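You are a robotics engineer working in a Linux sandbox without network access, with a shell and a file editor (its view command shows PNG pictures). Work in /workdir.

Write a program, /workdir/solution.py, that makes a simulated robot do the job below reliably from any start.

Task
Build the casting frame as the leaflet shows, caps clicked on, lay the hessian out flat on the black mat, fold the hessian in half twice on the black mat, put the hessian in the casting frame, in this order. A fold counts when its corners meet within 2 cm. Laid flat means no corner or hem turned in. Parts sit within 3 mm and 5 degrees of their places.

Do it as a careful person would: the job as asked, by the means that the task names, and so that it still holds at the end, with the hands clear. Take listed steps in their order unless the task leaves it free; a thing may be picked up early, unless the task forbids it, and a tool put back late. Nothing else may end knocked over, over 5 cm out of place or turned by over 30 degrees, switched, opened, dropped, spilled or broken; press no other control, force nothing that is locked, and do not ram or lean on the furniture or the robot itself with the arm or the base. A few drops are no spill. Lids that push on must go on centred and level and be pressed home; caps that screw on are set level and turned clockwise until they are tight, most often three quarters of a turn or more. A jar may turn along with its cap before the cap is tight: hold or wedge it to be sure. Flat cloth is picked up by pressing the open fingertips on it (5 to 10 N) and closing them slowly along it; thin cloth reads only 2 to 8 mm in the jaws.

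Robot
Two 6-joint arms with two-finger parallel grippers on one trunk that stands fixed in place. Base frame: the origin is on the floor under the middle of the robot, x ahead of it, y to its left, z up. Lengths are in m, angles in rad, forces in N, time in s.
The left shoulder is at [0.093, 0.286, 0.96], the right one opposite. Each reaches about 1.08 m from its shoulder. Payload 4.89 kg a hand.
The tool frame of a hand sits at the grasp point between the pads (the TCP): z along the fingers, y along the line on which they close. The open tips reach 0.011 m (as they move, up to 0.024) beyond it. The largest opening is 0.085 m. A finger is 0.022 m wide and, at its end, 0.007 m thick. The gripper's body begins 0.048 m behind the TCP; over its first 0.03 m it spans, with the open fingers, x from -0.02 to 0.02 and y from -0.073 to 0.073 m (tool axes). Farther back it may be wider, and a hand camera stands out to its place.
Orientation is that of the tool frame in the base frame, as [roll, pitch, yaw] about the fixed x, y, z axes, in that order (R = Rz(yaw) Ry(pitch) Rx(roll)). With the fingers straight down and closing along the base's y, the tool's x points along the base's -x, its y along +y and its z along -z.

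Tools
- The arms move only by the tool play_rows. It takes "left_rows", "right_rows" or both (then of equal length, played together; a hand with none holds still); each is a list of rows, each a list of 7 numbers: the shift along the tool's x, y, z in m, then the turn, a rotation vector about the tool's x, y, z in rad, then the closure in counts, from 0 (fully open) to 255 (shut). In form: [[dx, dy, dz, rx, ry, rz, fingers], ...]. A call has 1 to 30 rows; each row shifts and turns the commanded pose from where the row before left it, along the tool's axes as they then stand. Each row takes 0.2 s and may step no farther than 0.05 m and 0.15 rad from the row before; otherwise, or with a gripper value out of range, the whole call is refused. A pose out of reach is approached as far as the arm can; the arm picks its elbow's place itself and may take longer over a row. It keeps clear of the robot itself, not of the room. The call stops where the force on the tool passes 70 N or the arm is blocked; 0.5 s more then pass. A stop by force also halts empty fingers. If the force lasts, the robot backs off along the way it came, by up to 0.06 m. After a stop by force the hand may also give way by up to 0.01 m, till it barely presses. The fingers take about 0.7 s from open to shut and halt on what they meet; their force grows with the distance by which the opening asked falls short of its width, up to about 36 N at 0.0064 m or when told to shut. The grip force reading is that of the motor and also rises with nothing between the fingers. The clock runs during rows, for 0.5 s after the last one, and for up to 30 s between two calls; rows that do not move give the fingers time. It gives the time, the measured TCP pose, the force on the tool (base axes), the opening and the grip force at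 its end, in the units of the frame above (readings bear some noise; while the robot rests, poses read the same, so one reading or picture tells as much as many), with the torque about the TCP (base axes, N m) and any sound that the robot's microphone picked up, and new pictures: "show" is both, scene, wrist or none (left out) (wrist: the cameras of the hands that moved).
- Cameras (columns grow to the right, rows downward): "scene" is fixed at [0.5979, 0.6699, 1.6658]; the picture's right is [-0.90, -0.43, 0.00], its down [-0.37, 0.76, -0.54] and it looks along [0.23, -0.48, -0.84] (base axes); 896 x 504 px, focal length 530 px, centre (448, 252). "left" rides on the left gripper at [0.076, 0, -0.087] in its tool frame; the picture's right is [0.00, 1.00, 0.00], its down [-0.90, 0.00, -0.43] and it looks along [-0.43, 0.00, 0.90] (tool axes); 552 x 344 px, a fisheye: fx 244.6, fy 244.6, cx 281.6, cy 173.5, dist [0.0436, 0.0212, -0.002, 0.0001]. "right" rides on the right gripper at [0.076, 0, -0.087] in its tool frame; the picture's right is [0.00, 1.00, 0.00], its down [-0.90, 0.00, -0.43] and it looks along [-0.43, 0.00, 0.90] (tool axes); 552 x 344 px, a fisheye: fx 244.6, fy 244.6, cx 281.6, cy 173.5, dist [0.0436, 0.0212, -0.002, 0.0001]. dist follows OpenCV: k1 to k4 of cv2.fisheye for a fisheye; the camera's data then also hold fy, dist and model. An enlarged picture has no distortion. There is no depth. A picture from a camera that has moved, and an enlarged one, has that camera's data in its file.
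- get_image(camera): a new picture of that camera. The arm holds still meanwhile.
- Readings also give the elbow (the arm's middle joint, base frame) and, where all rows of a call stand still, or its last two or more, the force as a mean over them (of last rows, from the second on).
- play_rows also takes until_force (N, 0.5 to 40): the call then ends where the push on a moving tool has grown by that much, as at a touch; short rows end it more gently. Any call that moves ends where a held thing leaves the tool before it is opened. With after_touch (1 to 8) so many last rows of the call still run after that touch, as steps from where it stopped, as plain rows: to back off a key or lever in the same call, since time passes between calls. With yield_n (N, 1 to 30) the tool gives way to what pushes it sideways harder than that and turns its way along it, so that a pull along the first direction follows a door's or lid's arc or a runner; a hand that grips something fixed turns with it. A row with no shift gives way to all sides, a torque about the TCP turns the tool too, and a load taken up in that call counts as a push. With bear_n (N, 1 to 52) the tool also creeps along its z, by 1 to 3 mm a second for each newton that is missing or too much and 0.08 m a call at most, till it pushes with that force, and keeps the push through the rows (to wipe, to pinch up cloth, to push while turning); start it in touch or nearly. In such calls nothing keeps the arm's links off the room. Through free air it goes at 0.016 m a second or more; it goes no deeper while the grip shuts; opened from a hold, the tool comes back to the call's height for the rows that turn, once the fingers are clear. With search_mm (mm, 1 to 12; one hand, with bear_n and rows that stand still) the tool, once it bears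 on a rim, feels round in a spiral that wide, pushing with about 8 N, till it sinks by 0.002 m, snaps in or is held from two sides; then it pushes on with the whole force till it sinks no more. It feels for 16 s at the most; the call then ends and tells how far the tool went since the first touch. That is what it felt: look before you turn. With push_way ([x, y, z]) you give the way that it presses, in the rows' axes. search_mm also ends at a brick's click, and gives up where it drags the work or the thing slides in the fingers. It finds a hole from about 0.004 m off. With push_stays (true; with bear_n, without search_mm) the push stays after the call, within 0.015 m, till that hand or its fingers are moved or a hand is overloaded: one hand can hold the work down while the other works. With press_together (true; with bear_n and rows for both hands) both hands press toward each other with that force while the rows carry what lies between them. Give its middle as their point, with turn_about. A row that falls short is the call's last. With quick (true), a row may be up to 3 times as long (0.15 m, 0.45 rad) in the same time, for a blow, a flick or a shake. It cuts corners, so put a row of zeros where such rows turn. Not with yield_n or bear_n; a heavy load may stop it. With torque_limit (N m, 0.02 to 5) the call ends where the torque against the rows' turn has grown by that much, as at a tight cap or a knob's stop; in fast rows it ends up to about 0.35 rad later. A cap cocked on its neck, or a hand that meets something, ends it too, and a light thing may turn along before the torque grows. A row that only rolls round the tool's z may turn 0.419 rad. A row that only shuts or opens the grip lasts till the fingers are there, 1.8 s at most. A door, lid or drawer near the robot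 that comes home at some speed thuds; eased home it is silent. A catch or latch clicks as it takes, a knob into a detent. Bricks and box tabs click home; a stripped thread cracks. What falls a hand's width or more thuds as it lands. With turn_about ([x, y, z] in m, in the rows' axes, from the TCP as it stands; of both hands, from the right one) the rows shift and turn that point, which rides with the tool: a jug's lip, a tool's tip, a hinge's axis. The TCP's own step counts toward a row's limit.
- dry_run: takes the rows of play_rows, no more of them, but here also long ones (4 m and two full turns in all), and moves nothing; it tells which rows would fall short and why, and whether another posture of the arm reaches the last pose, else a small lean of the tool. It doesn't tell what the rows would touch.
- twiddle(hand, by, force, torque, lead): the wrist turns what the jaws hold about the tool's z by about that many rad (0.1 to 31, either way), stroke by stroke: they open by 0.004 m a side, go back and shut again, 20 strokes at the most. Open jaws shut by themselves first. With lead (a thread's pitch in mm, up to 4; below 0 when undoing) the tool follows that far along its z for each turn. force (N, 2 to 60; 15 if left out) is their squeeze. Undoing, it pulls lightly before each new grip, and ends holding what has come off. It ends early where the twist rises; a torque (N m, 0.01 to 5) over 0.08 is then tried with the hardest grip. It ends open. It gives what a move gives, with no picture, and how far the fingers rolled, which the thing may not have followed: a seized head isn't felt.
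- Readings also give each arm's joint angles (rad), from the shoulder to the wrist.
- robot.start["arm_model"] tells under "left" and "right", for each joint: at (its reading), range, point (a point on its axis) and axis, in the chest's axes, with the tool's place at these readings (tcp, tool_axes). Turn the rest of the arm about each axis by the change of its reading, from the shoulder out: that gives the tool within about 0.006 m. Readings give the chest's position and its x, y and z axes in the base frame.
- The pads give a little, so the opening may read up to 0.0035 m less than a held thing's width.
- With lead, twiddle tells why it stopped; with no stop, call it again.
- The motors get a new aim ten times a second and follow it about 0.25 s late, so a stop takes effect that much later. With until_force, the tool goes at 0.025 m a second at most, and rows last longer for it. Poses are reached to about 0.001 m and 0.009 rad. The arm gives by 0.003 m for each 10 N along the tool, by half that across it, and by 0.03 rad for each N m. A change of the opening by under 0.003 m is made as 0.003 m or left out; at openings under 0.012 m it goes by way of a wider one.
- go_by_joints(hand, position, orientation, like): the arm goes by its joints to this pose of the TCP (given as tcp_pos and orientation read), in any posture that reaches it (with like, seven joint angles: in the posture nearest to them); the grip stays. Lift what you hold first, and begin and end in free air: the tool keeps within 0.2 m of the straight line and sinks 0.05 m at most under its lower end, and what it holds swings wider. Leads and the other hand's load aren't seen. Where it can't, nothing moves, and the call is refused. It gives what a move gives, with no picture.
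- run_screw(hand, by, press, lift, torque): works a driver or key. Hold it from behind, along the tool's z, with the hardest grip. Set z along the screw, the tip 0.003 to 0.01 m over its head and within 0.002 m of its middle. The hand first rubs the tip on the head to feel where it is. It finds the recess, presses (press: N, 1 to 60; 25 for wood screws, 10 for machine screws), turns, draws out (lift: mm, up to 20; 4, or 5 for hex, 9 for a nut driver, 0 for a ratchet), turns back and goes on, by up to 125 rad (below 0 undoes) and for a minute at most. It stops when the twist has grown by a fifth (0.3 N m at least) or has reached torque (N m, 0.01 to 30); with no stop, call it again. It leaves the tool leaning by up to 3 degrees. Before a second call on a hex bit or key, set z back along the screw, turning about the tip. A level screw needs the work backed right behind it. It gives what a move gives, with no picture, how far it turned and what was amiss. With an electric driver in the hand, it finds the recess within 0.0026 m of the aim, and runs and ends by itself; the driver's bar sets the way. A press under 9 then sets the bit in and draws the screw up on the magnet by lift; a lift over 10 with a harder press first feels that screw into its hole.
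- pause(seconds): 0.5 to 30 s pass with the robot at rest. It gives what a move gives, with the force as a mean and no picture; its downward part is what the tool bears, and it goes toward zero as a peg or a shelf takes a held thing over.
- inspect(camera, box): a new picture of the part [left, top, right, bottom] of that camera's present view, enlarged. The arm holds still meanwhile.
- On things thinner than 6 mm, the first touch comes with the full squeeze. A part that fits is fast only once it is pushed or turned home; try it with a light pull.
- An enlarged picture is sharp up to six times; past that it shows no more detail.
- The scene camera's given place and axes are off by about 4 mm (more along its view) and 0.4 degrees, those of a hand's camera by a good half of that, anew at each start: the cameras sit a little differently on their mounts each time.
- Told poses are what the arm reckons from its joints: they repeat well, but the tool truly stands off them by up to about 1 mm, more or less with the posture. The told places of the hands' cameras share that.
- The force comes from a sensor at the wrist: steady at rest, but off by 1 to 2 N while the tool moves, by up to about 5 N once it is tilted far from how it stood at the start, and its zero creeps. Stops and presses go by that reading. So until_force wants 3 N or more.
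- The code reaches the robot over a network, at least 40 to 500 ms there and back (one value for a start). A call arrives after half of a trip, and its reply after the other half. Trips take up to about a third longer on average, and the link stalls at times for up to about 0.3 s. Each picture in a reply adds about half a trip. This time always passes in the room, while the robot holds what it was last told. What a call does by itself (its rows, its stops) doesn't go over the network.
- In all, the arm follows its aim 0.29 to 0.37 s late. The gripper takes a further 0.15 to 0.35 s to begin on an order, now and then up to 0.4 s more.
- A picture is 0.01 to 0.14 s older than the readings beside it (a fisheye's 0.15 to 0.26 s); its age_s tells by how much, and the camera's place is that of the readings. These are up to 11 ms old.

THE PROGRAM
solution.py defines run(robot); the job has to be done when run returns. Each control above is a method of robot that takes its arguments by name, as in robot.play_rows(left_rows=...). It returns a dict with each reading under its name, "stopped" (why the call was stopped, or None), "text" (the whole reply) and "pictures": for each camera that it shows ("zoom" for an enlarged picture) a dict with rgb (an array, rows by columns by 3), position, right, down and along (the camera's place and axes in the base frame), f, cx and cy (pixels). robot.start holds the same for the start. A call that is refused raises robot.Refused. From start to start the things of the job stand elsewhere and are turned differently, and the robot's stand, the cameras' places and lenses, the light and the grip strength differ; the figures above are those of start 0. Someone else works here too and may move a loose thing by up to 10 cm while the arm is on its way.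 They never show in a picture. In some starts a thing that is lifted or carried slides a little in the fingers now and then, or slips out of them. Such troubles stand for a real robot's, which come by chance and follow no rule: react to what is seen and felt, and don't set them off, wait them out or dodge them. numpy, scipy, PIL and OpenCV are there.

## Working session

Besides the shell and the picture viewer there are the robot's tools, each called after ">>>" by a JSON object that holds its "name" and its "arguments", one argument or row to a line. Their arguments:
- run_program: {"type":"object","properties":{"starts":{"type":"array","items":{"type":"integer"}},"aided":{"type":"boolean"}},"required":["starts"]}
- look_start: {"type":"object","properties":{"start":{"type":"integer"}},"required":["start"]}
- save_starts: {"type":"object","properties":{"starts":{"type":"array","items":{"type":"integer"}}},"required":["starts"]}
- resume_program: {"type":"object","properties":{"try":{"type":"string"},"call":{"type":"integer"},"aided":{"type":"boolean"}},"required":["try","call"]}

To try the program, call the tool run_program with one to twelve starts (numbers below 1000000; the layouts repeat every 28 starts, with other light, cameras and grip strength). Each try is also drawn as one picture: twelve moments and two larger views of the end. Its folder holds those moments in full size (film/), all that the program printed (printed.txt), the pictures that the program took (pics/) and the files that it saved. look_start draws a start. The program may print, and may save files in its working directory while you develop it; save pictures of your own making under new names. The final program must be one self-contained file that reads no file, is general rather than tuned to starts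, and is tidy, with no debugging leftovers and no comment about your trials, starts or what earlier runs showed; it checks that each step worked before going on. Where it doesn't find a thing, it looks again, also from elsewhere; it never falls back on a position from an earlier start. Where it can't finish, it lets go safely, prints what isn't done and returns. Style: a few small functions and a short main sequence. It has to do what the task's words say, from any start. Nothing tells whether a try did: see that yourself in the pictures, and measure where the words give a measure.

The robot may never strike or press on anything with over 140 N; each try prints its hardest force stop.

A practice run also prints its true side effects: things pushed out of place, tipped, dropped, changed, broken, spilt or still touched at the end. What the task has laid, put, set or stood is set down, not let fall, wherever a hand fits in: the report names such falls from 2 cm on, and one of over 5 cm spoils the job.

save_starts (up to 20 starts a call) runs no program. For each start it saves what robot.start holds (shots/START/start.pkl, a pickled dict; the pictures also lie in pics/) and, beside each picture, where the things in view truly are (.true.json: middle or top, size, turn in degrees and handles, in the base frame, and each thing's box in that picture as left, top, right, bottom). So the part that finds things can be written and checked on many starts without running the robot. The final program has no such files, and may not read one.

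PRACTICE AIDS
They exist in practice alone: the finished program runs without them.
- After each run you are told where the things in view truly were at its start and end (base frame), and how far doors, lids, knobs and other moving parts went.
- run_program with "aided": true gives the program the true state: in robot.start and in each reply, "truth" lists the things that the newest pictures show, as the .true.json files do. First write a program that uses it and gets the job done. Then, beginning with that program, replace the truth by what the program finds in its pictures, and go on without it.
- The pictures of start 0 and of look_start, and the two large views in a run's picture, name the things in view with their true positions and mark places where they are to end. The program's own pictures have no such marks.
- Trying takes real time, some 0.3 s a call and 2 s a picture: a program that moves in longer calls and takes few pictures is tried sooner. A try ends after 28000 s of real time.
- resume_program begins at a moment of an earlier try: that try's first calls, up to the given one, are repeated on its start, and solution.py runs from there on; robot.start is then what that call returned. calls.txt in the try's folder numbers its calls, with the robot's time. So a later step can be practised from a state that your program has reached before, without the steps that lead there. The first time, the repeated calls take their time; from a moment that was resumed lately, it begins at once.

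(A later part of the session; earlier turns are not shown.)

```bash
cd /workdir; cat solution.py; cat src/e_cloth.py
```

```text
import sys; sys.path.insert(0,'/workdir')
from xv import *
def old(rig, mat, hands, y, span, lean, clearance=0.009):
    place = np.array((mat.edge - clearance, y))
    around = in_a_row(hands, place + (0.007 + 0.03 * heading(lean)[0], 0), mat.z - 0.003, span, lean)
    behind = {hand: backed(at, 0.055) for hand, at in around.items()}
    above = {hand: (at, 0.06) for hand, at in in_a_row(hands, place - (0.06, 0), mat.z + 0.13, span + 0.1, 40).items()}
    rig.move(above, behind, still=1) and rig.move(around, step=0.015, still=1)
    rig.move({hand: (at, 0.002) for hand, at in in_a_row(hands, place, mat.z + 0.001, span, lean).items()}, dict.fromkeys(hands, (None, 0)), jaw=0.006, still=2)
    note('faces', *hands)
def run(robot):
    g,L,R,F,mat=resume(robot,'115'); H=(L,R)
    def cs(t):
        g.robot.get_image(camera='scene'); c=np.round(np.array(truth('hessian')[0]['own_corners'])*1000).astype(int); print(t,c[0,0],c[2:,[0,2]].tolist(),'w',L.width,R.width)
    for pull in (0.003,0.003,0.003,0.003,0):
        cs('before')
        try: take_by_faces(g,mat,H,-0.034,0.094,68)
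        except Slipped: cs('FAILED'); return
        cs('  new')
        g.move({h:shifted(h.pose,(-pull,0,0.002)) for h in H},step=0.002,still=1)
        g.move(dict.fromkeys(H,(None,0.02)),still=2); g.move({h:backed(h.pose,0.05) for h in H},step=0.01,still=2)


# ---------------------------------------------------------------- handling the hessian

MAT_LOOKOUTS = [pose((0.70, 0.0), 1.02), pose((0.66, 0.1), 1.1), pose((0.66, -0.1), 1.1), pose((0.84, 0.0), 1.1)]
Grip = namedtuple('Grip', 'inside outside tilt force draw')     # draw: a first stroke inward that stands a fold up
Corner = namedtuple('Corner', 'tip inward along doubt')         # along: its place on the outline
CORNER_GRIPS = [Grip(0.040, 0.004, 2, 8, 0), Grip(0.044, -0.006, 0, 8, 0)]
FOLD_GRIP = Grip(0.021, 0.017, 20, 7, 0.005)
# The way of the fold that draws the packet, from the table's edge and along it, and how far the trailing packet has turned
TRAIL = ((0.045, 0, 0), (0.025, 0.03, 15), (0.02, 0.07, 36), (0.023, 0.11, 55), (0.03, 0.15, 72), (0.04, 0.195, 85))
PACKET_TOP = 0.006      # height of the twice folded hessian's open end
INLAY_GLOW = (-0.1, 0.13, 0)    # what the blue inlay adds to the shades of cloth that lies on it
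RIGHTWARD = 0.035       # the hessian is laid this far right of the mat's middle, where both hands reach it upright


def find_mat(rig, table):
    """Finds the black mat, and on it the colour cast of each hand's camera."""
    def see(picture):
        mat = see_mat(picture, table + MAT[2])
        return [] if mat is None else (mat, colour_cast(picture, mat))
    for hand, other in ((rig.right, rig.left), (rig.left, rig.right)):
        park(other)
        mat, hand.cast = search(hand, see, 'black mat', MAT_LOOKOUTS)
    return mat


def see_on_mat(picture, mat):
    outline = see_hessian(picture, (mat.edge - 0.08, mat.y - 0.24), (mat.near + 0.38, mat.y + 0.195), mat.z + 0.001)
    return [] if outline is None else outline


def survey(rig, mat, middle=None, height=0.3):
    """The hessian's outline, seen from right above it."""
    def see(picture):
        return see_on_mat(picture, mat)
    middle = np.array((mat.near + MAT[0] / 2, mat.y)) if middle is None else middle
    rise(rig.left, mat.z + 0.13)
    park(rig.right)
    for _ in range(3):
        rig.left.go((camera_over(np.r_[middle, mat.z], mat.z + height, 0), OPEN), still=2)
        outline = see(rig.left.look(150, 150))
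        if not len(outline):
            outline = search(rig.left, see, 'hessian', MAT_LOOKOUTS)
        before, middle = middle, (outline.min(0) + outline.max(0)) / 2
        if apart(before, middle) < 0.04:
            break
    note('survey', middle, [(t['own_corners'], t['lies_open'], t['top_z']) for t in truth('hessian')])
    return outline


def holds_cloth(*hands):
    return all(hand.width > 0.0008 for hand in hands)


def carry(rig, *legs, step=0.015, still=1):
    """Moves hands that hold the hessian; raises Slipped if one loses it."""
    if not rig.move(*legs, step=step, still=still) or not holds_cloth(*legs[0]):
        raise Slipped


def touch(rig, spots, opening):
    """Sets the fingertips down on the cloth at {hand: pose}."""
    if not rig.move({hand: (shifted(at, (0, 0, 0.065)), opening) for hand, at in spots.items()},
                    {hand: shifted(at, (0, 0, 0.025)) for hand, at in spots.items()}, still=1):
        raise Slipped
    for hand, at in spots.items():
        hand.feel(shifted(at, (0, 0, -0.016)))


def pinch(rig, hands, force, drift=(0, 0)):
    """Presses the open fingertips on the cloth and closes them along it; tells whether they hold it."""
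    goals = {hand: hand.pose[:2] + drift for hand in hands}
    for _ in range(3):
        if rig.move({hand: (np.r_[goal, hand.pose[2:]], 0) for hand, goal in goals.items()}, jaw=0.003, still=2, bear_n=force):
            break
        for hand in hands:
            hand.opening = hand.width
    rig.move({hand: (shifted(hand.pose, (0, 0, 0.004)), 0) for hand in hands}, still=1)
    note('pinch', *hands)
    return holds_cloth(*hands)


def pinch_edge(hand, mat, point, inward, yaw, grip):
    """Pinches at an edge: one finger stands inside it and the other sweeps in toward it."""
    way, opening = heading(inward), grip.inside + grip.outside
    at = pose(point + way * (grip.inside - opening / 2), mat.z + 0.001, yaw, grip.tilt * way)
    touch(hand.rig, {hand: backed(at, TIP)}, opening)
    if grip.draw:
        hand.go(None, still=5, bear_n=grip.force)
        hand.go(shifted(hand.pose, grip.draw * way), step=0.002, still=1, bear_n=grip.force)
    return pinch(hand.rig, [hand], grip.force, way * opening / 2)


def flat_corners(rig, mat, outline):
    """The outline's corners; a second view tells how far each stands off the mat, as the tip of a fold does."""
    rig.left.go(shifted(rig.left.pose, (-0.07, 0.07)), still=2)
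    other = see_on_mat(rig.left.look(172, 172), mat)
    other = other if len(other) else outline
    def raised(i):
        return apart(np.roll(outline, 20 - i, 0)[:40, None], other).min(1).max()
    corners = [Corner(outline[i], inward, i / 1000, raised(i) + 0.0002 * max(0, abs(angle - 92) - 12))
               for i, inward, angle in sharp_corners(outline) if outline[i, 0] > mat.edge + 0.005]
    return sorted(corners, key=lambda corner: corner.doubt)


def hem_ends(corners, outline, held):
    """The two corners, for the left and the right hand, that are likeliest the ends of one hem; or None.

    Corners that last hung free are truer than those at the places where the hessian was held.
    """
    def doubt(pair):
        arcs = np.array([1, -1]) * (pair[1].along - pair[0].along) % (len(outline) / 1000)
        return np.abs(arcs - HESSIAN.mean()).min() + sum(
            8 * end.doubt + 0.12 * any(apart(end.tip, place) < 0.08 for place in held) for end in pair)
    pairs = [(left, right) for left, right in itertools.permutations(corners, 2)
             if apart(left.tip, right.tip) > 0.18 and left.tip[1] > right.tip[1] + 0.07]
    note('pairs', [(p[0].tip.round(2), p[1].tip.round(2), round(doubt(p), 3)) for p in sorted(pairs, key=doubt)[:3]])
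    return min(pairs, key=doubt, default=None)


def take_corner(hand, mat, corner, turn):
    """Pinches a corner so that the wrist can then make a turn; gives the yaw after it."""
    yaw = nearest(corner.inward - 90, np.clip(-70 * hand.side - turn / 2, -60, 55))
    if hand.go(pose(corner.tip + (0, 0.08 * hand.side), mat.z + 0.14, yaw), pose(corner.tip, mat.z + 0.12, yaw)):
        for grip in (CORNER_GRIPS * 2)[hand.side > 0:]:
            if pinch_edge(hand, mat, corner.tip, corner.inward, yaw, grip):
                return yaw + turn
            hand.grip(0.03)
    raise Slipped


def smooth_off(rig, outward):
    """Sets the held corners down and strokes them out as the jaws open; outward is {hand: direction}."""
    for hand in outward:
        hand.feel(shifted(hand.pose, (0, 0, -0.02)))
    rig.move({hand: (shifted(hand.pose, 0.022 * way), 0.044) for hand, way in outward.items()}, jaw=0.003, bear_n=5, still=1)
    rig.move(*[{hand: shifted(hand.pose, (*out * way, up)) for hand, way in outward.items()}
               for out, up in ((0, 0.008), (0.035, 0.008), (0.035, 0.05))], step=0.012)


def shake_out(hand, mat, yaw):
    """Lifts the hessian in one hand and lays it down along the mat, which brings out its corners."""
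    def held(y, z):
        return {hand: pose((mat.near + 0.15, mat.y + y * hand.side), mat.z + z, yaw)}
    carry(hand.rig, {hand: shifted(hand.pose, (0, 0, max(0, mat.z + 0.22 - hand.pose[2])))}, held(-0.15, 0.42), step=0.025, still=4)
    carry(hand.rig, *[held(*at) for at in ((-0.14, 0.37), (-0.08, 0.33), (0, 0.25), (0.07, 0.16), (0.11, 0.08), (0.125, 0.033))])
    smooth_off(hand.rig, {hand: heading(90 * hand.side)})


def let_go(rig, mat):
    """Lays down on the mat whatever cloth a hand still holds aloft, and takes the hands away."""
    hands = sorted((rig.left, rig.right), key=holds_cloth, reverse=True)
    aloft = [hand for hand in hands if hand.opening < 0.003 and holds_cloth(hand) and hand.pose[2] > mat.z + 0.06][:1]
    for hand in hands:
        if hand not in aloft:
            hand.grip(max(hand.width, 0.025))
            park(hand)
    for hand in aloft:
        with suppress(Slipped):
            shake_out(hand, mat, hand.pose[3])
        park(hand)


def spread(rig, mat, left, right, middle):
    """Lifts the hessian by two corners, draws their hem taut and lays it down, the same face up; gives where it was held."""
    hem = bearing(right.tip - left.tip)
    away = np.sign((middle - left.tip) @ heading(hem + 90))
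    inward = {hand: -hand.side * (90 - 45 * away) for hand in (rig.right, rig.left)}
    yaws = {hand: take_corner(hand, mat, corner, nearest(inward[hand] - corner.inward, -90 - hem, 360))
            for hand, corner in ((rig.right, right), (rig.left, left))}
    def held(x, z, span):
        return {hand: pose((mat.near + 0.148 + away * x, mat.y - RIGHTWARD + hand.side * span / 2), mat.z + z, yaw)
                for hand, yaw in yaws.items()}
    high = held(0, 0.33, 0.18)
    carry(rig, {hand: np.r_[((2 * hand.pose + at) / 3)[:2], mat.z + 0.18, ((hand.pose + at) / 2)[3:]] for hand, at in high.items()},
          high, step=0.025)
    rig.move(held(0, 0.33, 0.34), step=0.003, until_force=4.5)
    span = apart(rig.left.pose, rig.right.pose) - 0.006
    note('taut', span, *yaws)
    carry(rig, held(0.192, 0.29, span), step=0.02, still=4)
    carry(rig, *[held(x, z, span) for x, z in ((0.187, 0.26), (0.127, 0.238), (0.067, 0.208), (0, 0.163), (-0.058, 0.113),
                                               (-0.088, 0.068), (-0.098, 0.033))], step=0.014)
    smooth_off(rig, {hand: -heading(way) for hand, way in inward.items()})
    return list(held(-0.11, 0, span + 0.02).values())


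def tug(rig, mat, corners, shifts):
    """Presses on corners and draws them along the mat; shifts is {hand: (corner's index, shift)}."""
    inward = {hand: unit(corners.mean(0) - corners[i]) for hand, (i, _) in shifts.items()}
    spots = {hand: pose(corners[i] + 0.025 * inward[hand], mat.z + TIP, -90 * hand.side) for hand, (i, _) in shifts.items()}
    rig.move({hand: (shifted(at, (0, 0.03 * hand.side, 0.1)), 0) for hand, at in spots.items()},
             {hand: shifted(at, (0, 0, 0.006)) for hand, at in spots.items()}, still=1)
    rig.move(dict.fromkeys(spots), still=6, bear_n=5)
    note('press', *spots)
    rig.move({hand: shifted(hand.pose, by) for hand, (_, by) in shifts.items()}, step=0.003, bear_n=5, still=2)
    note('drawn', *spots)
    rig.move({hand: shifted(hand.pose, (0, 0, 0.05)) for hand in spots})


def square_up(rig, mat, outline):
    """Draws the nearly flat hessian smooth toward the robot, then tugs it till its diagonals are alike."""
    corners = quadrangle(outline)
    tug(rig, mat, corners, {hand: (i, (min(mat.near + 0.008 - corners[i, 0], -0.004), 0.002 * hand.side))
                            for i, hand in enumerate((rig.left, rig.right))})
    for left in range(3, -1, -1):
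        outline = survey(rig, mat)
        corners = quadrangle(outline)
        ways = [unit(corners[i] - corners[i - 2]) for i in (0, 3)]
        skew = np.ptp(outline @ ways[1]) - np.ptp(outline @ ways[0]) + 0.002
        note('skew', skew, diag_truth())
        if abs(skew) < 0.005 or not left or not is_oblong(outline, HESSIAN, 0.02, 0.02):
            return outline
        shift = (0.003 + abs(skew) / 2) * ways[int(skew < 0)]
        tug(rig, mat, corners, {rig.left: (0 if skew > 0 else 3, shift), rig.right: (2 if skew > 0 else 1, -shift)})


def lay_out(rig, mat):
    """Lays the hessian out flat on the mat; gives its corners."""
    held = []
    for _ in range(4 * TRIES):
        outline = survey(rig, mat)
        if is_oblong(outline, HESSIAN, 0.03, 0.03):
            outline = square_up(rig, mat, outline)
            if is_oblong(outline, HESSIAN, 0.01, 0.009) and not is_puckered(rig.left.look(150, 150), outline, mat.z):
                return quadrangle(outline)
        corners = flat_corners(rig, mat, outline)
        ends, held = hem_ends(corners, outline, held), []
        note('corners', [(c.tip.round(3), round(c.doubt, 4)) for c in corners]); gp('lay')
        park(rig.left)
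        try:
            if ends:
                held = spread(rig, mat, *ends, outline.mean(0))
            elif corners:
                hand = rig.left if corners[0].tip[1] > mat.y else rig.right
                shake_out(hand, mat, take_corner(hand, mat, corners[0], nearest(-90 * hand.side - corners[0].inward, 0, 360)))
        except Slipped:
            note('SLIPPED lay')
            let_go(rig, mat)
    raise Stuck('the hessian would not lie flat')


def fold_lengthwise(rig, mat, corners):
    """Lifts the hessian by its middle line and lays it down doubled, its near end a little over the table's edge."""
    near, far = corners[:2].mean(0), corners[2:].mean(0)
    yaw, hands = bearing(far - near), (rig.left, rig.right)
    spots = {hand: pose(end + 0.028 * hand.side * heading(yaw), mat.z + TIP, yaw) for hand, end in zip(hands, (near, far))}
    rig.left.go(shifted(spots[rig.left], (-0.03, 0.06, 0.12)))
    rig.right.go(shifted(spots[rig.right], (-0.03, -0.12, 0.12)))
    for _ in range(3):
        touch(rig, spots, 0.05)
        pinch(rig, list(spots), 8)
        spots = {hand: at for hand, at in spots.items() if not holds_cloth(hand)}
        if not spots:
            break
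    else:
        raise Slipped
    span, y = apart(rig.left.pose, rig.right.pose), mat.y - 0.08
    def held(x, dy, z, lean=0):
        return {hand: pose((x + span * (hand is rig.right), y + dy), mat.z + z, 0, (0, lean)) for hand in hands}
    x, x_edge = mat.near + 0.04, mat.edge + 0.0005
    carry(rig, {hand: shifted(hand.pose, (0, 0, 0.12)) for hand in hands}, held(x, 0.14, 0.153), still=2)
    carry(rig, held(x, 0.13, 0.133), held(x, 0.08, 0.093, 10), held(x, 0.03, 0.055, 25), held(x, 0.01, 0.033, 35), held(x, 0, 0.031, 35))
    carry(rig, held(x_edge, 0, 0.031, 35), step=0.012)
    rig.move({hand: (None, 0.025) for hand in hands}, still=2)
    rig.move(held(x_edge, -0.03, 0.058, 35), held(x_edge, -0.03, 0.12))
    size = extent(corners) * (1, 0.5)
    outline = survey(rig, mat, np.array((mat.edge + 0.11, y + 0.08)), 0.26)
    if not is_oblong(outline, size, 0.012, 0.03):
        raise Slipped
    return quadrangle(outline)


def in_a_row(hands, middle, z, span, lean, turn=0):
    """Poses with the fingertips of one or both hands on a line across, leaning away from the robot; two wrists are splayed."""
    poses = {}
    for hand in hands:
        yaw, out = -90 * hand.side, hand.side * (len(hands) - 1)
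        tool = Rotation.from_euler('xyz', (-12 * out, -lean, turn), degrees=True).as_matrix() @ axes(pose((0, 0), 0, yaw))
        poses[hand] = pose_with((middle[0], middle[1] + out * span / 2, z) - TIP * tool[:, 2], tool, yaw)
    return poses


def take_by_faces(rig, mat, hands, y, span, lean, turn=0):
    """Closes the jaws on cloth that overhangs the table's edge, one finger under and one over it; gives where.

    The lower finger draws back as it rises, so that it swings the drooping hem out and does not meet it edge on.
    """
    place = np.array((mat.edge - 0.009 - 0.014 * abs(heading(turn)[1]), y))
    def jaws(out, z, opening):
        middle = place + (opening * (0.1 + heading(lean)[0] / 2) - out, 0)
        return {hand: (at, opening) for hand, at in in_a_row(hands, middle, mat.z + z, span, lean, turn).items()}
    around = jaws(0.001, -0.003, 0.06)
    behind = {hand: backed(at, 0.055) for hand, (at, _) in around.items()}
    above = {hand: (at, 0.06) for hand, at in in_a_row(hands, place - (0.06, 0), mat.z + 0.13, span + 0.1, 40).items()}
    if rig.move(above, behind, still=1) and rig.move(around, step=0.015, still=1):
        for _ in range(3):
            rig.move(jaws(0.002, 0, 0.04), jaws(0.008, 0.008, 0.02), jaw=0.006, still=1)
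            rig.move(jaws(0, 0.005, 0.014), jaws(0, 0.001, 0), step=0.003, jaw=0.005, still=3)
            note('faces', *hands)
            if all(0.0008 < hand.width < 0.009 for hand in hands):
                return place
    rig.move(dict.fromkeys(hands, (None, 0.03)), still=2)
    rig.move(behind, above, step=0.02)
    raise Slipped


def even_up(hand, mat, end, way, slack):
    """Draws the packet's upper half along a bearing till it ends where the lower half does.

    Seen low from behind, the upper half's end stands out even where it falls short.
    """
    for _ in range(4):
        hand.go((camera_over(np.r_[end, mat.z], mat.z + 0.09, way, -40), OPEN), still=2)
        outline = see_hessian(hand.look(), end - 0.09, end + 0.09, mat.z + PACKET_TOP)
        if outline is None:
            break
        along, across = ((outline - end) @ spin(way)[:2, :2]).T
        excess = np.median(along[(np.abs(across - 0.025) < 0.02) & (along > -0.04)])
        note('excess', excess); gp('even')
        if abs(excess) < slack:
            return
        touch(hand.rig, {hand: pose(end - 0.045 * heading(way), mat.z + 0.02, way)}, 0.055)
        hand.go(shifted(hand.pose, -excess * heading(way)), step=0.003, still=1, bear_n=4)
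        rise(hand, mat.z + 0.07)
    raise Slipped


def see_packet(rig, mat, middle, size):
    """The corners of the twice folded hessian."""
    outline = survey(rig, mat, middle, 0.19)
    if not is_oblong(outline, size, 0.015, 0.02):
        raise Slipped
    return quadrangle(outline)


def fold_across(rig, mat, corners, length):
    """Takes the strip's overhanging end and lays it over onto the far end; gives the packet's corners."""
    far, span, hands = corners[2:].mean(0), extent(corners)[1] - 0.036, (rig.left, rig.right)
    start = take_by_faces(rig, mat, hands, corners[:2, 1].mean(), span, 68)
    end = far - (start[0] - far[0] + length + 0.021, -0.009)
    carry(rig, *[in_a_row(hands, start + part * (end - start), mat.z + z, span, lean) for part, z, lean in
                 ((0.07, 0.031, 62), (0.25, 0.066, 45), (0.5, 0.086, 20), (0.75, 0.071, -5), (0.92, 0.046, -15), (1, 0.025, -18))],
          step=0.012)
    rig.move({hand: (shifted(hand.pose, (0.008, 0)), 0.016) for hand in hands}, still=2)
    rig.move({hand: shifted(hand.pose, (0.03, 0, -0.008)) for hand in hands}, step=0.006, still=1)
    rig.move(in_a_row(hands, far, mat.z + 0.1, span + 0.06, 0))
    park(rig.right)
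    even_up(rig.left, mat, far + (0.003, 0), 0, 0.003)
    return see_packet(rig, mat, far - (0.065, 0), extent(corners) * (0.5, 1))


def press_fold(hand, mat, corners):
    """Presses the packet's last fold flat with the open fingertips."""
    along = corners[0] - corners[1]
    at = pose(corners[0] - 0.055 * unit(along) + 0.018 * heading(bearing(along) - 90), mat.z + 0.02, bearing(along) - 90)
    hand.go((shifted(at, (0, 0, 0.06)), OPEN), shifted(at, (0, 0, 0.03)))
    hand.go(at, step=0.008, still=1)
    hand.go(None, still=6, bear_n=12)
    note('pressed', hand)
    rise(hand, mat.z + 0.09)


def take_fold(rig, mat, corners):
    """Pinches the packet round the middle of its last fold."""
    hand = rig.left
    for _ in range(3):
        corners = see_packet(rig, mat, corners.mean(0), extent(corners))
        fold, inward = corners[:2].mean(0), bearing(corners[0] - corners[1]) - 90
        hand.go(pose(fold, mat.z + 0.14, inward - 90))
        if pinch_edge(hand, mat, fold, inward, inward - 90, FOLD_GRIP):
            return
        hand.grip(0.025)
    raise Slipped


def slide_to_edge(rig, mat, corners):
    """Draws the packet by its last fold round a quarter turn, till its hems overhang the table's edge; gives its corners."""
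    hand = rig.left
    take_fold(rig, mat, corners)
    G(rig, 'pinched')
    start = hand.pose
    carry(rig, *[{hand: pose((mat.edge + x, start[1] - y), start[2], turn - 90)} for x, y, turn in TRAIL], step=0.012)
    G(rig, 'dragged')
    hand.go((shifted(hand.pose, (0, -0.006)), 0.02), still=2)
    hand.go(shifted(hand.pose, (0, -0.004, 0.05)), step=0.015)
    dragged = quadrangle(survey(rig, mat, hand.pose[:2] + (0, 0.05), 0.19))
    gp('released')
    park(hand)
    even_up(rig.right, mat, dragged[[0, 3]].mean(0), bearing(dragged[0] - dragged[1]), 0.008)
    return see_packet(rig, mat, dragged.mean(0), extent(corners))


def see_in_frame(hand, frame):
    """The outline of what hessian lies between the fences, or None."""
    floor = frame.table + INLAY_TOP
    hand.go((camera_over(np.r_[frame.centre, floor], floor + 0.185, 0), OPEN), still=2)
    picture = hand.look(130, 130)
    return see_hessian({**picture, 'cast': hand.cast + INLAY_GLOW}, frame.centre - INLAY, frame.centre + INLAY, floor + 0.005)


def fetch_back(rig, mat, frame):
    """Brings the hessian back onto the mat if it lies in the frame."""
    hand = rig.left
    for _ in range(TRIES):
        outline = see_in_frame(hand, frame)
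        if outline is None:
            return
        spot = np.clip(outline.mean(0), frame.centre - INLAY + 0.04, frame.centre + INLAY - 0.04)
        with suppress(Slipped):
            touch(rig, {hand: pose(spot, frame.table + INLAY_TOP + 0.005 + TIP, -90)}, 0.05)
            if pinch(rig, [hand], 8):
                carry(rig, {hand: shifted(hand.pose, (0, 0, 0.3))})
        let_go(rig, mat)


def put_in_frame(rig, mat, corners, frame):
    """Takes the packet by its overhanging hems and lays it in the frame."""
    hand = rig.left
    near, far = corners[:2].mean(0), corners[2:].mean(0)
    turn = np.clip(bearing(far - near), -20, 20)
    start = take_by_faces(rig, mat, [hand], near[1] + 0.016 + (mat.edge - 0.01 - near[0]) * np.tan(np.radians(turn)), 0, 85, turn)
    G(rig, 'gripped')
    carry(rig, *[in_a_row([hand], start + x * heading(turn), mat.z + z, 0, lean, turn)
                 for x, z, lean in ((0.008, 0.035, 62), (0.043, 0.095, 25), (0.078, 0.15, 0), (0.09, 0.21, 0))])
    def held(x, height, lean=0):
        return in_a_row([hand], on_frame(frame, x, 0.014, 0), frame.table + INLAY_TOP + height, 0, lean)
    carry(rig, held(0.078, 0.195), step=0.02, still=4)
    G(rig, 'hang')
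    carry(rig, *[held(*at) for at in ((0.078, 0.115), (0.058, 0.1), (0.028, 0.086), (-0.002, 0.064, 8), (-0.024, 0.038, 16), (-0.037, 0.014, 20))],
          step=0.012)
    G(rig, 'down')
    hand.go((shifted(hand.pose, (-0.006, 0)), 0.018), still=2)
    hand.go(shifted(hand.pose, (-0.012, 0, 0.02)), shifted(hand.pose, (-0.02, 0, 0.1)), step=0.012)
    outline = see_in_frame(hand, frame)
    if outline is None or not is_oblong(outline, extent(corners), 0.012, 0.015):
        raise Slipped
```

```bash
cd /workdir; cat src/a_base.py src/f_main.py; cat src/d_see_cloth.py
```

```text
"""Builds the casting frame, lays the hessian out, folds it twice and puts it in the frame.

A hand's pose is [x, y, z, yaw, lean_x, lean_y]: the TCP in m, then in degrees the turn about the
vertical and how far the fingertips lean toward +x and +y. The jaws close across the yaw's heading.
"""
import itertools
import re
from collections import namedtuple
from contextlib import suppress

import cv2
import numpy as np
from scipy.ndimage import gaussian_filter1d, minimum_filter1d
from scipy.optimize import least_squares
from scipy.spatial.transform import Rotation

OPEN = 0.085                    # widest opening of the jaws
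TIP = 0.0235                    # how far the nearly shut fingertips reach beyond the TCP
TABLE = 0.74                    # the table's height, till it is measured
CAMERA = np.array([0.076, 0, -0.087])
UP = np.array([0, 0, 1.0])


class Stuck(Exception):
    """A step of the job could not be done."""


class Unseen(Stuck):
    """A thing was not found from any side."""


class Slipped(Exception):
    """A move with the hessian went wrong; it has to be laid out anew."""


# ---------------------------------------------------------------- geometry

def unit(vector):
    return np.asarray(vector, float) / np.linalg.norm(vector)


def heading(degrees):
    return np.array([np.cos(np.radians(degrees)), np.sin(np.radians(degrees))])


def bearing(vector):
    return np.degrees(np.arctan2(vector[1], vector[0]))


def nearest(angle, to, period=180):
    """The angle, give or take whole periods, that lies nearest to another."""
    return to + (angle - to + period / 2) % period - period / 2


def apart(a, b):
    """Level distance between points."""
    return np.linalg.norm(np.asarray(a)[..., :2] - np.asarray(b)[..., :2], axis=-1)


def spin(yaw):
    return Rotation.from_euler('z', yaw, degrees=True).as_matrix()


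def pose(xy, z, yaw=0, lean=(0, 0)):
    return np.array([xy[0], xy[1], z, yaw, *lean], float)


def axes(at):
    """The tool's x, y and z at a pose, as columns."""
    lean = Rotation.from_rotvec([at[5], -at[4], 0], degrees=True).as_matrix()
    return lean @ spin(at[3]) @ np.diag([-1.0, 1, -1])


def pose_with(position, tool, yaw):
    """The pose that has these axes, its yaw nearest to the one given."""
    lean = heading(bearing(tool[:, 2])) * np.degrees(np.arccos(np.clip(-tool[2, 2], -1, 1)))
    return np.array([*position, nearest(-bearing(axes([0, 0, 0, 0, *lean]).T @ tool[:, 0]), yaw, 360), *lean])


def shifted(at, by):
    at = np.array(at, float)
    at[:len(by)] += by
    return at


def backed(at, distance):
    return shifted(at, -distance * axes(at)[:, 2])


# ---------------------------------------------------------------- arms

class Hand:
    def __init__(self, rig, name):
        self.rig, self.name = rig, name
        self.side = 1 if name == 'left' else -1
        self.root = np.array([0.06, 0.42 * self.side, 0.96])
        self.opening = self.width if self.read('gripper_force') < 5 else 0.0
        self.mount_error, self.cast = np.zeros(6), np.zeros(3)

    def read(self, name):
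        return self.rig.state[f'{self.name}_{name}']

    @property
    def width(self):
        return self.read('grip_width')

    @property
    def load(self):
        return np.r_[self.read('force'), self.read('ft_torque')]

    @property
    def pose(self):
        tool = Rotation.from_euler('xyz', self.read('orientation')).as_matrix()
        joints = np.degrees(self.read('joint angles'))
        return pose_with(self.read('tcp_pos'), tool, (joints[6] - joints[0]) * self.side)

    def holds(self, width):
        return self.opening < 0.003 and abs(self.width - width) < 0.004

    def slack(self, at):
        """How much farther the arm could stretch at a pose."""
        fingers = axes(at)[:, 2]
        wrist = at[:3] - 0.242 * fingers - self.root
        swing = bearing(wrist) + self.side * np.degrees(np.arcsin(0.134 / np.hypot(*wrist[:2])))
        forearm = wrist - 0.1 * unit(np.cross(fingers, [*heading(swing + 90), 0]))
        return 0.817 - np.hypot(forearm[:2] @ heading(swing), forearm[2])

    def reachable(self, at, margin=0.008):
        """The pose, leaning outward as far as the arm needs."""
        at = np.array(at, float)
        while self.slack(at) < margin and np.hypot(*at[4:]) < 65:
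            at[4:] += 0.5 * unit((at[:3] - self.root)[:2])
        return at

    def go(self, *goals, **options):
        return self.rig.move(*[{self: goal} for goal in goals], **options)

    def shift(self, *by, **options):
        return self.go(shifted(self.pose, by), **options)

    def settle(self, at):
        """Goes to a pose and takes out what is left of the arm's error."""
        for _ in range(4):
            self.go(at, still=1)
            error = np.abs(self.pose - at)
            if error[:3].max() < 0.0003 and error[3:].max() < 0.12:
                break

    def feel(self, to, force=4):
        """Moves gently toward a pose; tells whether something was met on the way."""
        return not self.go(to, step=0.005, until_force=force)

    def grip(self, opening, **options):
        self.go((None, opening), still=2, **options)

    def look(self, half=160, row=160):
        """An undistorted picture from the hand's camera."""
        box = [281 - half, row - half, 281 + half, row + half]
        picture = self.rig.robot.inspect(camera=self.name, box=box)['pictures']['zoom']
        return {**remounted(picture, self.mount_error), 'cast': self.cast}


class Rig:
    def __init__(self, robot):
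        self.robot, self.state, self.sounds = robot, robot.start, []
        self.left, self.right = Hand(self, 'left'), Hand(self, 'right')

    def move(self, *legs, step=0.04, turn=7.5, jaw=1.0, still=0, **options):
        """Plays legs, each {hand: pose or (pose, opening)}; tells whether they ran to their end."""
        ways = {hand: [np.r_[hand.pose, hand.opening]] for leg in legs for hand in leg}
        for leg in legs:
            changes = {}
            for hand, way in ways.items():
                at, opening = leg[hand] if isinstance(leg.get(hand), tuple) else (leg.get(hand), None)
                goal = np.r_[way[-1][:6] if at is None else hand.reachable(at),
                             way[-1][6] if opening is None else opening]
                changes[hand] = goal - way[-1]
            count = int(np.ceil(max(max(np.linalg.norm(d[:3]) / step, np.linalg.norm(d[3:6]) / turn,
                                        abs(d[6]) / jaw, 1e-3) for d in changes.values())))
            for hand, way in ways.items():
                between = [way[-1] + changes[hand] * (i + 1) / count for i in range(count)]
                way += [np.r_[hand.reachable(at[:6], 0.004), at[6]] for at in between]
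        for way in ways.values():
            way += [way[-1]] * still
        for first in range(0, len(way) - 1, 30):
            parts = {hand: way[first:first + 31] for hand, way in ways.items()}
            self.state = self.robot.play_rows(**{f'{h.name}_rows': rows(part) for h, part in parts.items()}, **options)
            self.sounds += re.findall(r'\w+', str(self.state.get('heard')))
            for hand, part in parts.items():
                hand.opening = part[-1][6]
            if self.state['stopped'] or any('out of reach' in key for key in self.state):
                return False
        return True


def rows(way):
    return [[*map(float, axes(a).T @ (b - a)[:3]),
             *map(float, Rotation.from_matrix(axes(a).T @ axes(b)).as_rotvec()),
             int(np.clip(round((0.0853 - b[6]) / 0.000334), 0, 255))] for a, b in zip(way, way[1:])]


# ---------------------------------------------------------------- pictures

def camera_axes(picture):
    return np.array([picture['right'], picture['down'], picture['along']]).T


def remounted(picture, error):
    """The picture with its camera shifted and turned by the error of its mount."""
    frame = camera_axes(picture)
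    right, down, along = (frame @ Rotation.from_rotvec(error[3:]).as_matrix()).T
    return {**picture, 'position': picture['position'] + frame @ error[:3], 'right': right, 'down': down, 'along': along}


def project(picture, points):
    local = (np.asarray(points, float) - picture['position']) @ camera_axes(picture)
    return local[..., :2] / np.maximum(local[..., 2:], 1e-3) * picture['f'] + (picture['cx'], picture['cy'])


def on_plane(picture, pixels, z):
    """Where the pixels' rays meet a level plane."""
    flat = (np.asarray(pixels, float) - (picture['cx'], picture['cy'])) / picture['f']
    rays = np.concatenate([flat, np.ones_like(flat[..., :1])], -1) @ camera_axes(picture).T
    return picture['position'] + rays * (z - picture['position'][2]) / rays[..., 2:]


def shades(picture):
    """Per pixel the logarithms of red over green, of blue over green, and of red."""
    red, green, blue = cv2.split(np.log(cv2.GaussianBlur(picture['rgb'].astype(np.float32), (0, 0), 0.9) + 2))
    return np.dstack([red - green, blue - green, red])


def sample(picture, image, points):
    """The image's values at a two-dimensional array of points; NaN outside the picture."""
    pixels = project(picture, points).astype(np.float32)
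    return cv2.remap(image, pixels, None, cv2.INTER_LINEAR, borderValue=(np.nan,) * 4)


def plane_grid(centre, half, z, cell):
    steps = np.arange(-half, half + cell / 2, cell)
    return np.dstack([*np.meshgrid(centre[0] + steps, centre[1] + steps, indexing='ij'), np.full((len(steps),) * 2, z)])


def disc(diameter):
    return cv2.getStructuringElement(cv2.MORPH_ELLIPSE, (diameter, diameter))


def blobs(mask, least=30):
    """The outlines of a mask's patches, largest first."""
    outlines = cv2.findContours(np.uint8(mask), cv2.RETR_EXTERNAL, cv2.CHAIN_APPROX_NONE)[0]
    return [o[:, 0] for o in sorted(outlines, key=cv2.contourArea, reverse=True) if cv2.contourArea(o) > least]


# ---------------------------------------------------------------- the job

def fold_into_frame(rig, mat, frame):
    """Lays the hessian out, folds it twice and puts it in the frame; starts over if it slips."""
    for attempt in range(TRIES):
        try:
            if attempt:
                fetch_back(rig, mat, frame)
            flat = lay_out(rig, mat)
            gp('flat')
            strip = fold_lengthwise(rig, mat, flat)
            gp('fold1')
            packet = fold_across(rig, mat, strip, HESSIAN[np.abs(HESSIAN - extent(flat)[0]).argmin()])
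            press_fold(rig.left, mat, packet)
            gp('fold2')
            return put_in_frame(rig, mat, slide_to_edge(rig, mat, packet), frame)
        except Slipped:
            import traceback; note('SLIPPED', traceback.format_exc()[-400:])
            let_go(rig, mat)
    raise Stuck('the hessian kept slipping')


def withdraw(hand):
    """Sets down whatever the hand still holds and takes the hand away."""
    if hand.opening < 0.003 and hand.width > 0.0008:
        hand.feel(np.r_[hand.pose[:2], TABLE + TIP, hand.pose[3:]])
        hand.grip(hand.width + 0.02, jaw=0.004)
    park(hand)


def run(robot):
    rig = rig_for(robot)
    to_do = ['build the casting frame', 'lay out and fold the hessian and put it in the frame']
    try:
        park(rig.right)
        frame = find_frame(rig.left)
        mat = find_mat(rig, frame.table)
        note('state', save_state(rig, frame, mat))
        build_frame(rig, frame, mat.edge)
        to_do.pop(0)
        fold_into_frame(rig, mat, frame)
        gp('frame')
    except (Stuck, robot.Refused) as trouble:
        print(f'Not done: {"; ".join(to_do)} ({trouble}).')
    withdraw(rig.left)
    withdraw(rig.right)


# ---------------------------------------------------------------- finding the mat and the hessian

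HESSIAN = np.array([0.276, 0.254])
MAT = np.array([0.32, 0.37, 0.002])
Mat = namedtuple('Mat', 'near y z edge')            # x of its near side, y of its middle, its top, x of the table's edge


def runs_of(flags, along):
    """The stretches of a line over which flags hold, as (from, to)."""
    ends = np.flatnonzero(np.diff(np.r_[0, flags, 0])).reshape(-1, 2)
    return [(along[a], along[b - 1]) for a, b in ends if b - a > 8]


def see_mat(picture, z):
    """The black mat and the table's edge, told by the green of the table; or None."""
    grid = plane_grid(on_plane(picture, (276, 200), z), 0.26, z, 0.001)
    redness, blueness, _ = cv2.split(sample(picture, shades(picture), grid))
    green = (redness + blueness < -0.18) & (2 * redness - blueness < 0.55)
    strips = runs_of(green[:, 160:360].mean(1) > 0.5, grid[:, 0, 0])
    if not strips:
        return None
    edge, near = strips[0]
    beside = (grid[:, 0, 0] > near + 0.01) & (grid[:, 0, 0] < near + 0.15)
    for right, left in runs_of(green[beside].mean(0) < 0.5, grid[0, :, 1]):
        if abs(left - right - MAT[1]) < 0.02:
            return Mat(near, (left + right) / 2, z, edge)
    return None


def colour_cast(picture, mat):
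    """What the light and the camera add to all shades, told by the grey along the mat's near side."""
    points = [[(mat.near + 0.01, mat.y + y, mat.z) for y in np.linspace(-0.17, 0.17, 60)]]
    return np.nanmedian(sample(picture, shades(picture), points), (0, 1)) * (1, 1, 0)


def see_hessian(picture, low, high, z):
    """The hessian's outline within a box, anticlockwise with a point every mm; or None."""
    grid = plane_grid(np.add(low, high) / 2, np.subtract(high, low).max() / 2, z, 0.0007)
    image = np.nan_to_num(sample(picture, shades(picture), grid) - picture['cast'])
    redness, blueness, light = cv2.split(image)
    inside = np.all((grid[..., :2] > low) & (grid[..., :2] < high), -1)
    cloth = blobs(cv2.erode(np.uint8(inside & (blueness < -0.27) & (redness > 0.07)), disc(9)), 1500)
    if sum(map(cv2.contourArea, cloth)) < 8000:
        return None
    seeds = np.int32(cv2.erode(np.uint8((blueness > -0.14) | (redness < -0.08)), disc(5)) | ~inside)
    cv2.fillPoly(seeds, cloth, 2)
    regions = cv2.watershed(np.uint8(np.clip(np.dstack([light * 45, 128 + 120 * image[..., :2]]), 0, 255)), seeds)
    pixels = blobs(cv2.morphologyEx(np.uint8(regions != 1), cv2.MORPH_OPEN, disc(3)))[0]
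    outline = gaussian_filter1d(grid[pixels[:, 1], pixels[:, 0], :2], 1.5, axis=0, mode='wrap')
    way = np.r_[0, np.cumsum(apart(outline[1:], outline[:-1]))]
    return np.array([np.interp(np.arange(0, way[-1], 0.001), way, part) for part in outline.T]).T


def is_puckered(picture, outline, z):
    """Whether a dark crease shows within the outline, as beside a corner that is tucked under."""
    grid = plane_grid(outline.mean(0), 0.2, z, 0.001)
    light = np.nan_to_num(sample(picture, shades(picture), grid)[..., 2])
    within = cv2.fillPoly(np.zeros(light.shape, np.uint8), [np.int32(1000 * (outline - grid[0, 0, :2])[:, ::-1])], 1)
    return (cv2.morphologyEx(light, cv2.MORPH_BLACKHAT, disc(9)) * cv2.erode(within, disc(9))).max() > 0.2


def sharp_corners(outline):
    """The outline's corners, as (index, bearing into the cloth, angle)."""
    def arms(reach):
        ahead, behind = (np.roll(outline, k, 0) - outline for k in (-reach, reach))
        return bearing(ahead.T), (bearing(behind.T) - bearing(ahead.T)) % 360
    (_, close), (ahead, wide) = arms(10), arms(25)
    tips = (close == minimum_filter1d(close, 41, mode='wrap')) & (wide < 150)
    return [(i, ahead[i] + wide[i] / 2, wide[i]) for i in np.flatnonzero(tips)]


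def quadrangle(outline):
    """Where the four sides' lines meet: near left, near right, far right, far left."""
    centre, _, turn = cv2.minAreaRect(np.float32(outline))
    lines = []
    for facing in nearest(turn, 0, 90) + np.array([90, 180, 270, 0]):
        out, along = (outline - centre) @ heading(facing), (outline - centre) @ heading(facing + 90)
        side = outline[(out > 0) & (np.abs(along) < 0.75 * along.max())]
        dx, dy, x, y = cv2.fitLine(np.float32(side * 1000), cv2.DIST_L1, 0, 0.01, 0.01).ravel()
        lines.append(np.cross((x / 1000, y / 1000, 1), (dx, dy, 0)))
    meets = np.cross(lines, np.roll(lines, -1, 0))
    return meets[:, :2] / meets[:, 2:]


def extent(corners):
    """A quadrangle's length away from the robot and its width."""
    return apart(corners, np.roll(corners, 1, 0)).reshape(2, 2).mean(0)


def is_oblong(outline, size, slack, rounding):
    """Whether an outline fills an oblong of a size, right into its corners."""
    corners = quadrangle(outline)
    filled = cv2.contourArea(np.float32(outline)) / cv2.contourArea(np.float32(corners))
    blunt = apart(outline[:, None], corners).min(0).max()
    misfit = np.abs(np.sort(extent(corners)) - np.sort(size)).max()
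    note('oblong', corners, extent(corners), filled, blunt, misfit)
    return misfit < slack and blunt < rounding and abs(filled - 1) < 0.04
```

>>> {"name": "resume_program", "arguments": {
  "try": "115_start116",
  "call": 87,
  "aided": true
}}

```text
start 116: the program ran to its end; ended at 261 s after 39 calls; force stops 0; side effects: none; picture: runs/125_start116/film.png
truly, at the start (base frame, m): long fence middle [0.937, 0.266, 0.759], turned -89.0 degrees; short fence middle [0.994, 0.053, 0.758], turned -89.0 degrees; long fence middle [1.011, 0.34, 0.758], turned -80.0 degrees; short fence middle [1.046, 0.035, 0.758], turned -92.0 degrees; pin cap middle [0.717, 0.454, 0.749], turned 26.0 degrees; pin cap middle [0.734, 0.499, 0.749], turned -10.0 degrees; pin cap middle [0.688, 0.491, 0.749], turned -3.0 degrees; pin cap middle [0.872, 0.452, 0.749], turned 25.0 degrees; hessian middle [0.782, -0.016, 0.759], its own corners [[0.764, 0.093, 0.743], [0.796, -0.004, 0.743], [0.867, -0.114, 0.743], [0.679, -0.031, 0.743]], 35% lying open; black mat top [0.785, -0.015, 0.742], turned -90.0 degrees; casting frame top [0.77, 0.305, 0.761], turned -90.0 degrees; red peg middle [0.79, -0.26, 0.748], turned -95.0 degrees
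truly, at the end (base frame, m): long fence middle [0.937, 0.266, 0.759], turned -89.0 degrees; short fence middle [0.994, 0.053, 0.758], turned -89.0 degrees; long fence middle [1.011, 0.34, 0.758], turned -80.0 degrees; short fence middle [1.046, 0.035, 0.758], turned -92.0 degrees; pin cap middle [0.717, 0.454, 0.749], turned 26.0 degrees; pin cap middle [0.734, 0.499, 0.749], turned -10.0 degrees; pin cap middle [0.688, 0.491, 0.749], turned -3.0 degrees; pin cap middle [0.872, 0.452, 0.749], turned 25.0 degrees; hessian middle [0.695, -0.032, 0.742], its own corners [[0.826, 0.036, 0.743], [0.835, 0.024, 0.743], [0.588, 0.024, 0.721], [0.579, 0.008, 0.722]], 51% lying open; black mat top [0.785, -0.015, 0.742], turned -90.0 degrees; casting frame top [0.77, 0.305, 0.761], turned -90.0 degrees; red peg middle [0.79, -0.26, 0.748], turned -95.0 degrees; yellow peg middle [0.85, -0.26, 0.748], turned -86.0 degrees
before 846 [[578, 728], [571, 734]] w 0.0846 0.0842
  new 845 [[572, 747], [567, 750]] w 0.0023 0.0023
before 842 [[575, 727], [566, 733]] w 0.0195 0.0195
  new 839 [[569, 748], [563, 752]] w 0.0031 0.0023
before 836 [[572, 724], [563, 727]] w 0.0199 0.0195
  new 834 [[565, 751], [558, 755]] w 0.0027 0.0023
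before 831 [[574, 717], [565, 718]] w 0.0195 0.0195
FAILED 826 [[588, 721], [579, 722]] w 0.0597 0.0597
```

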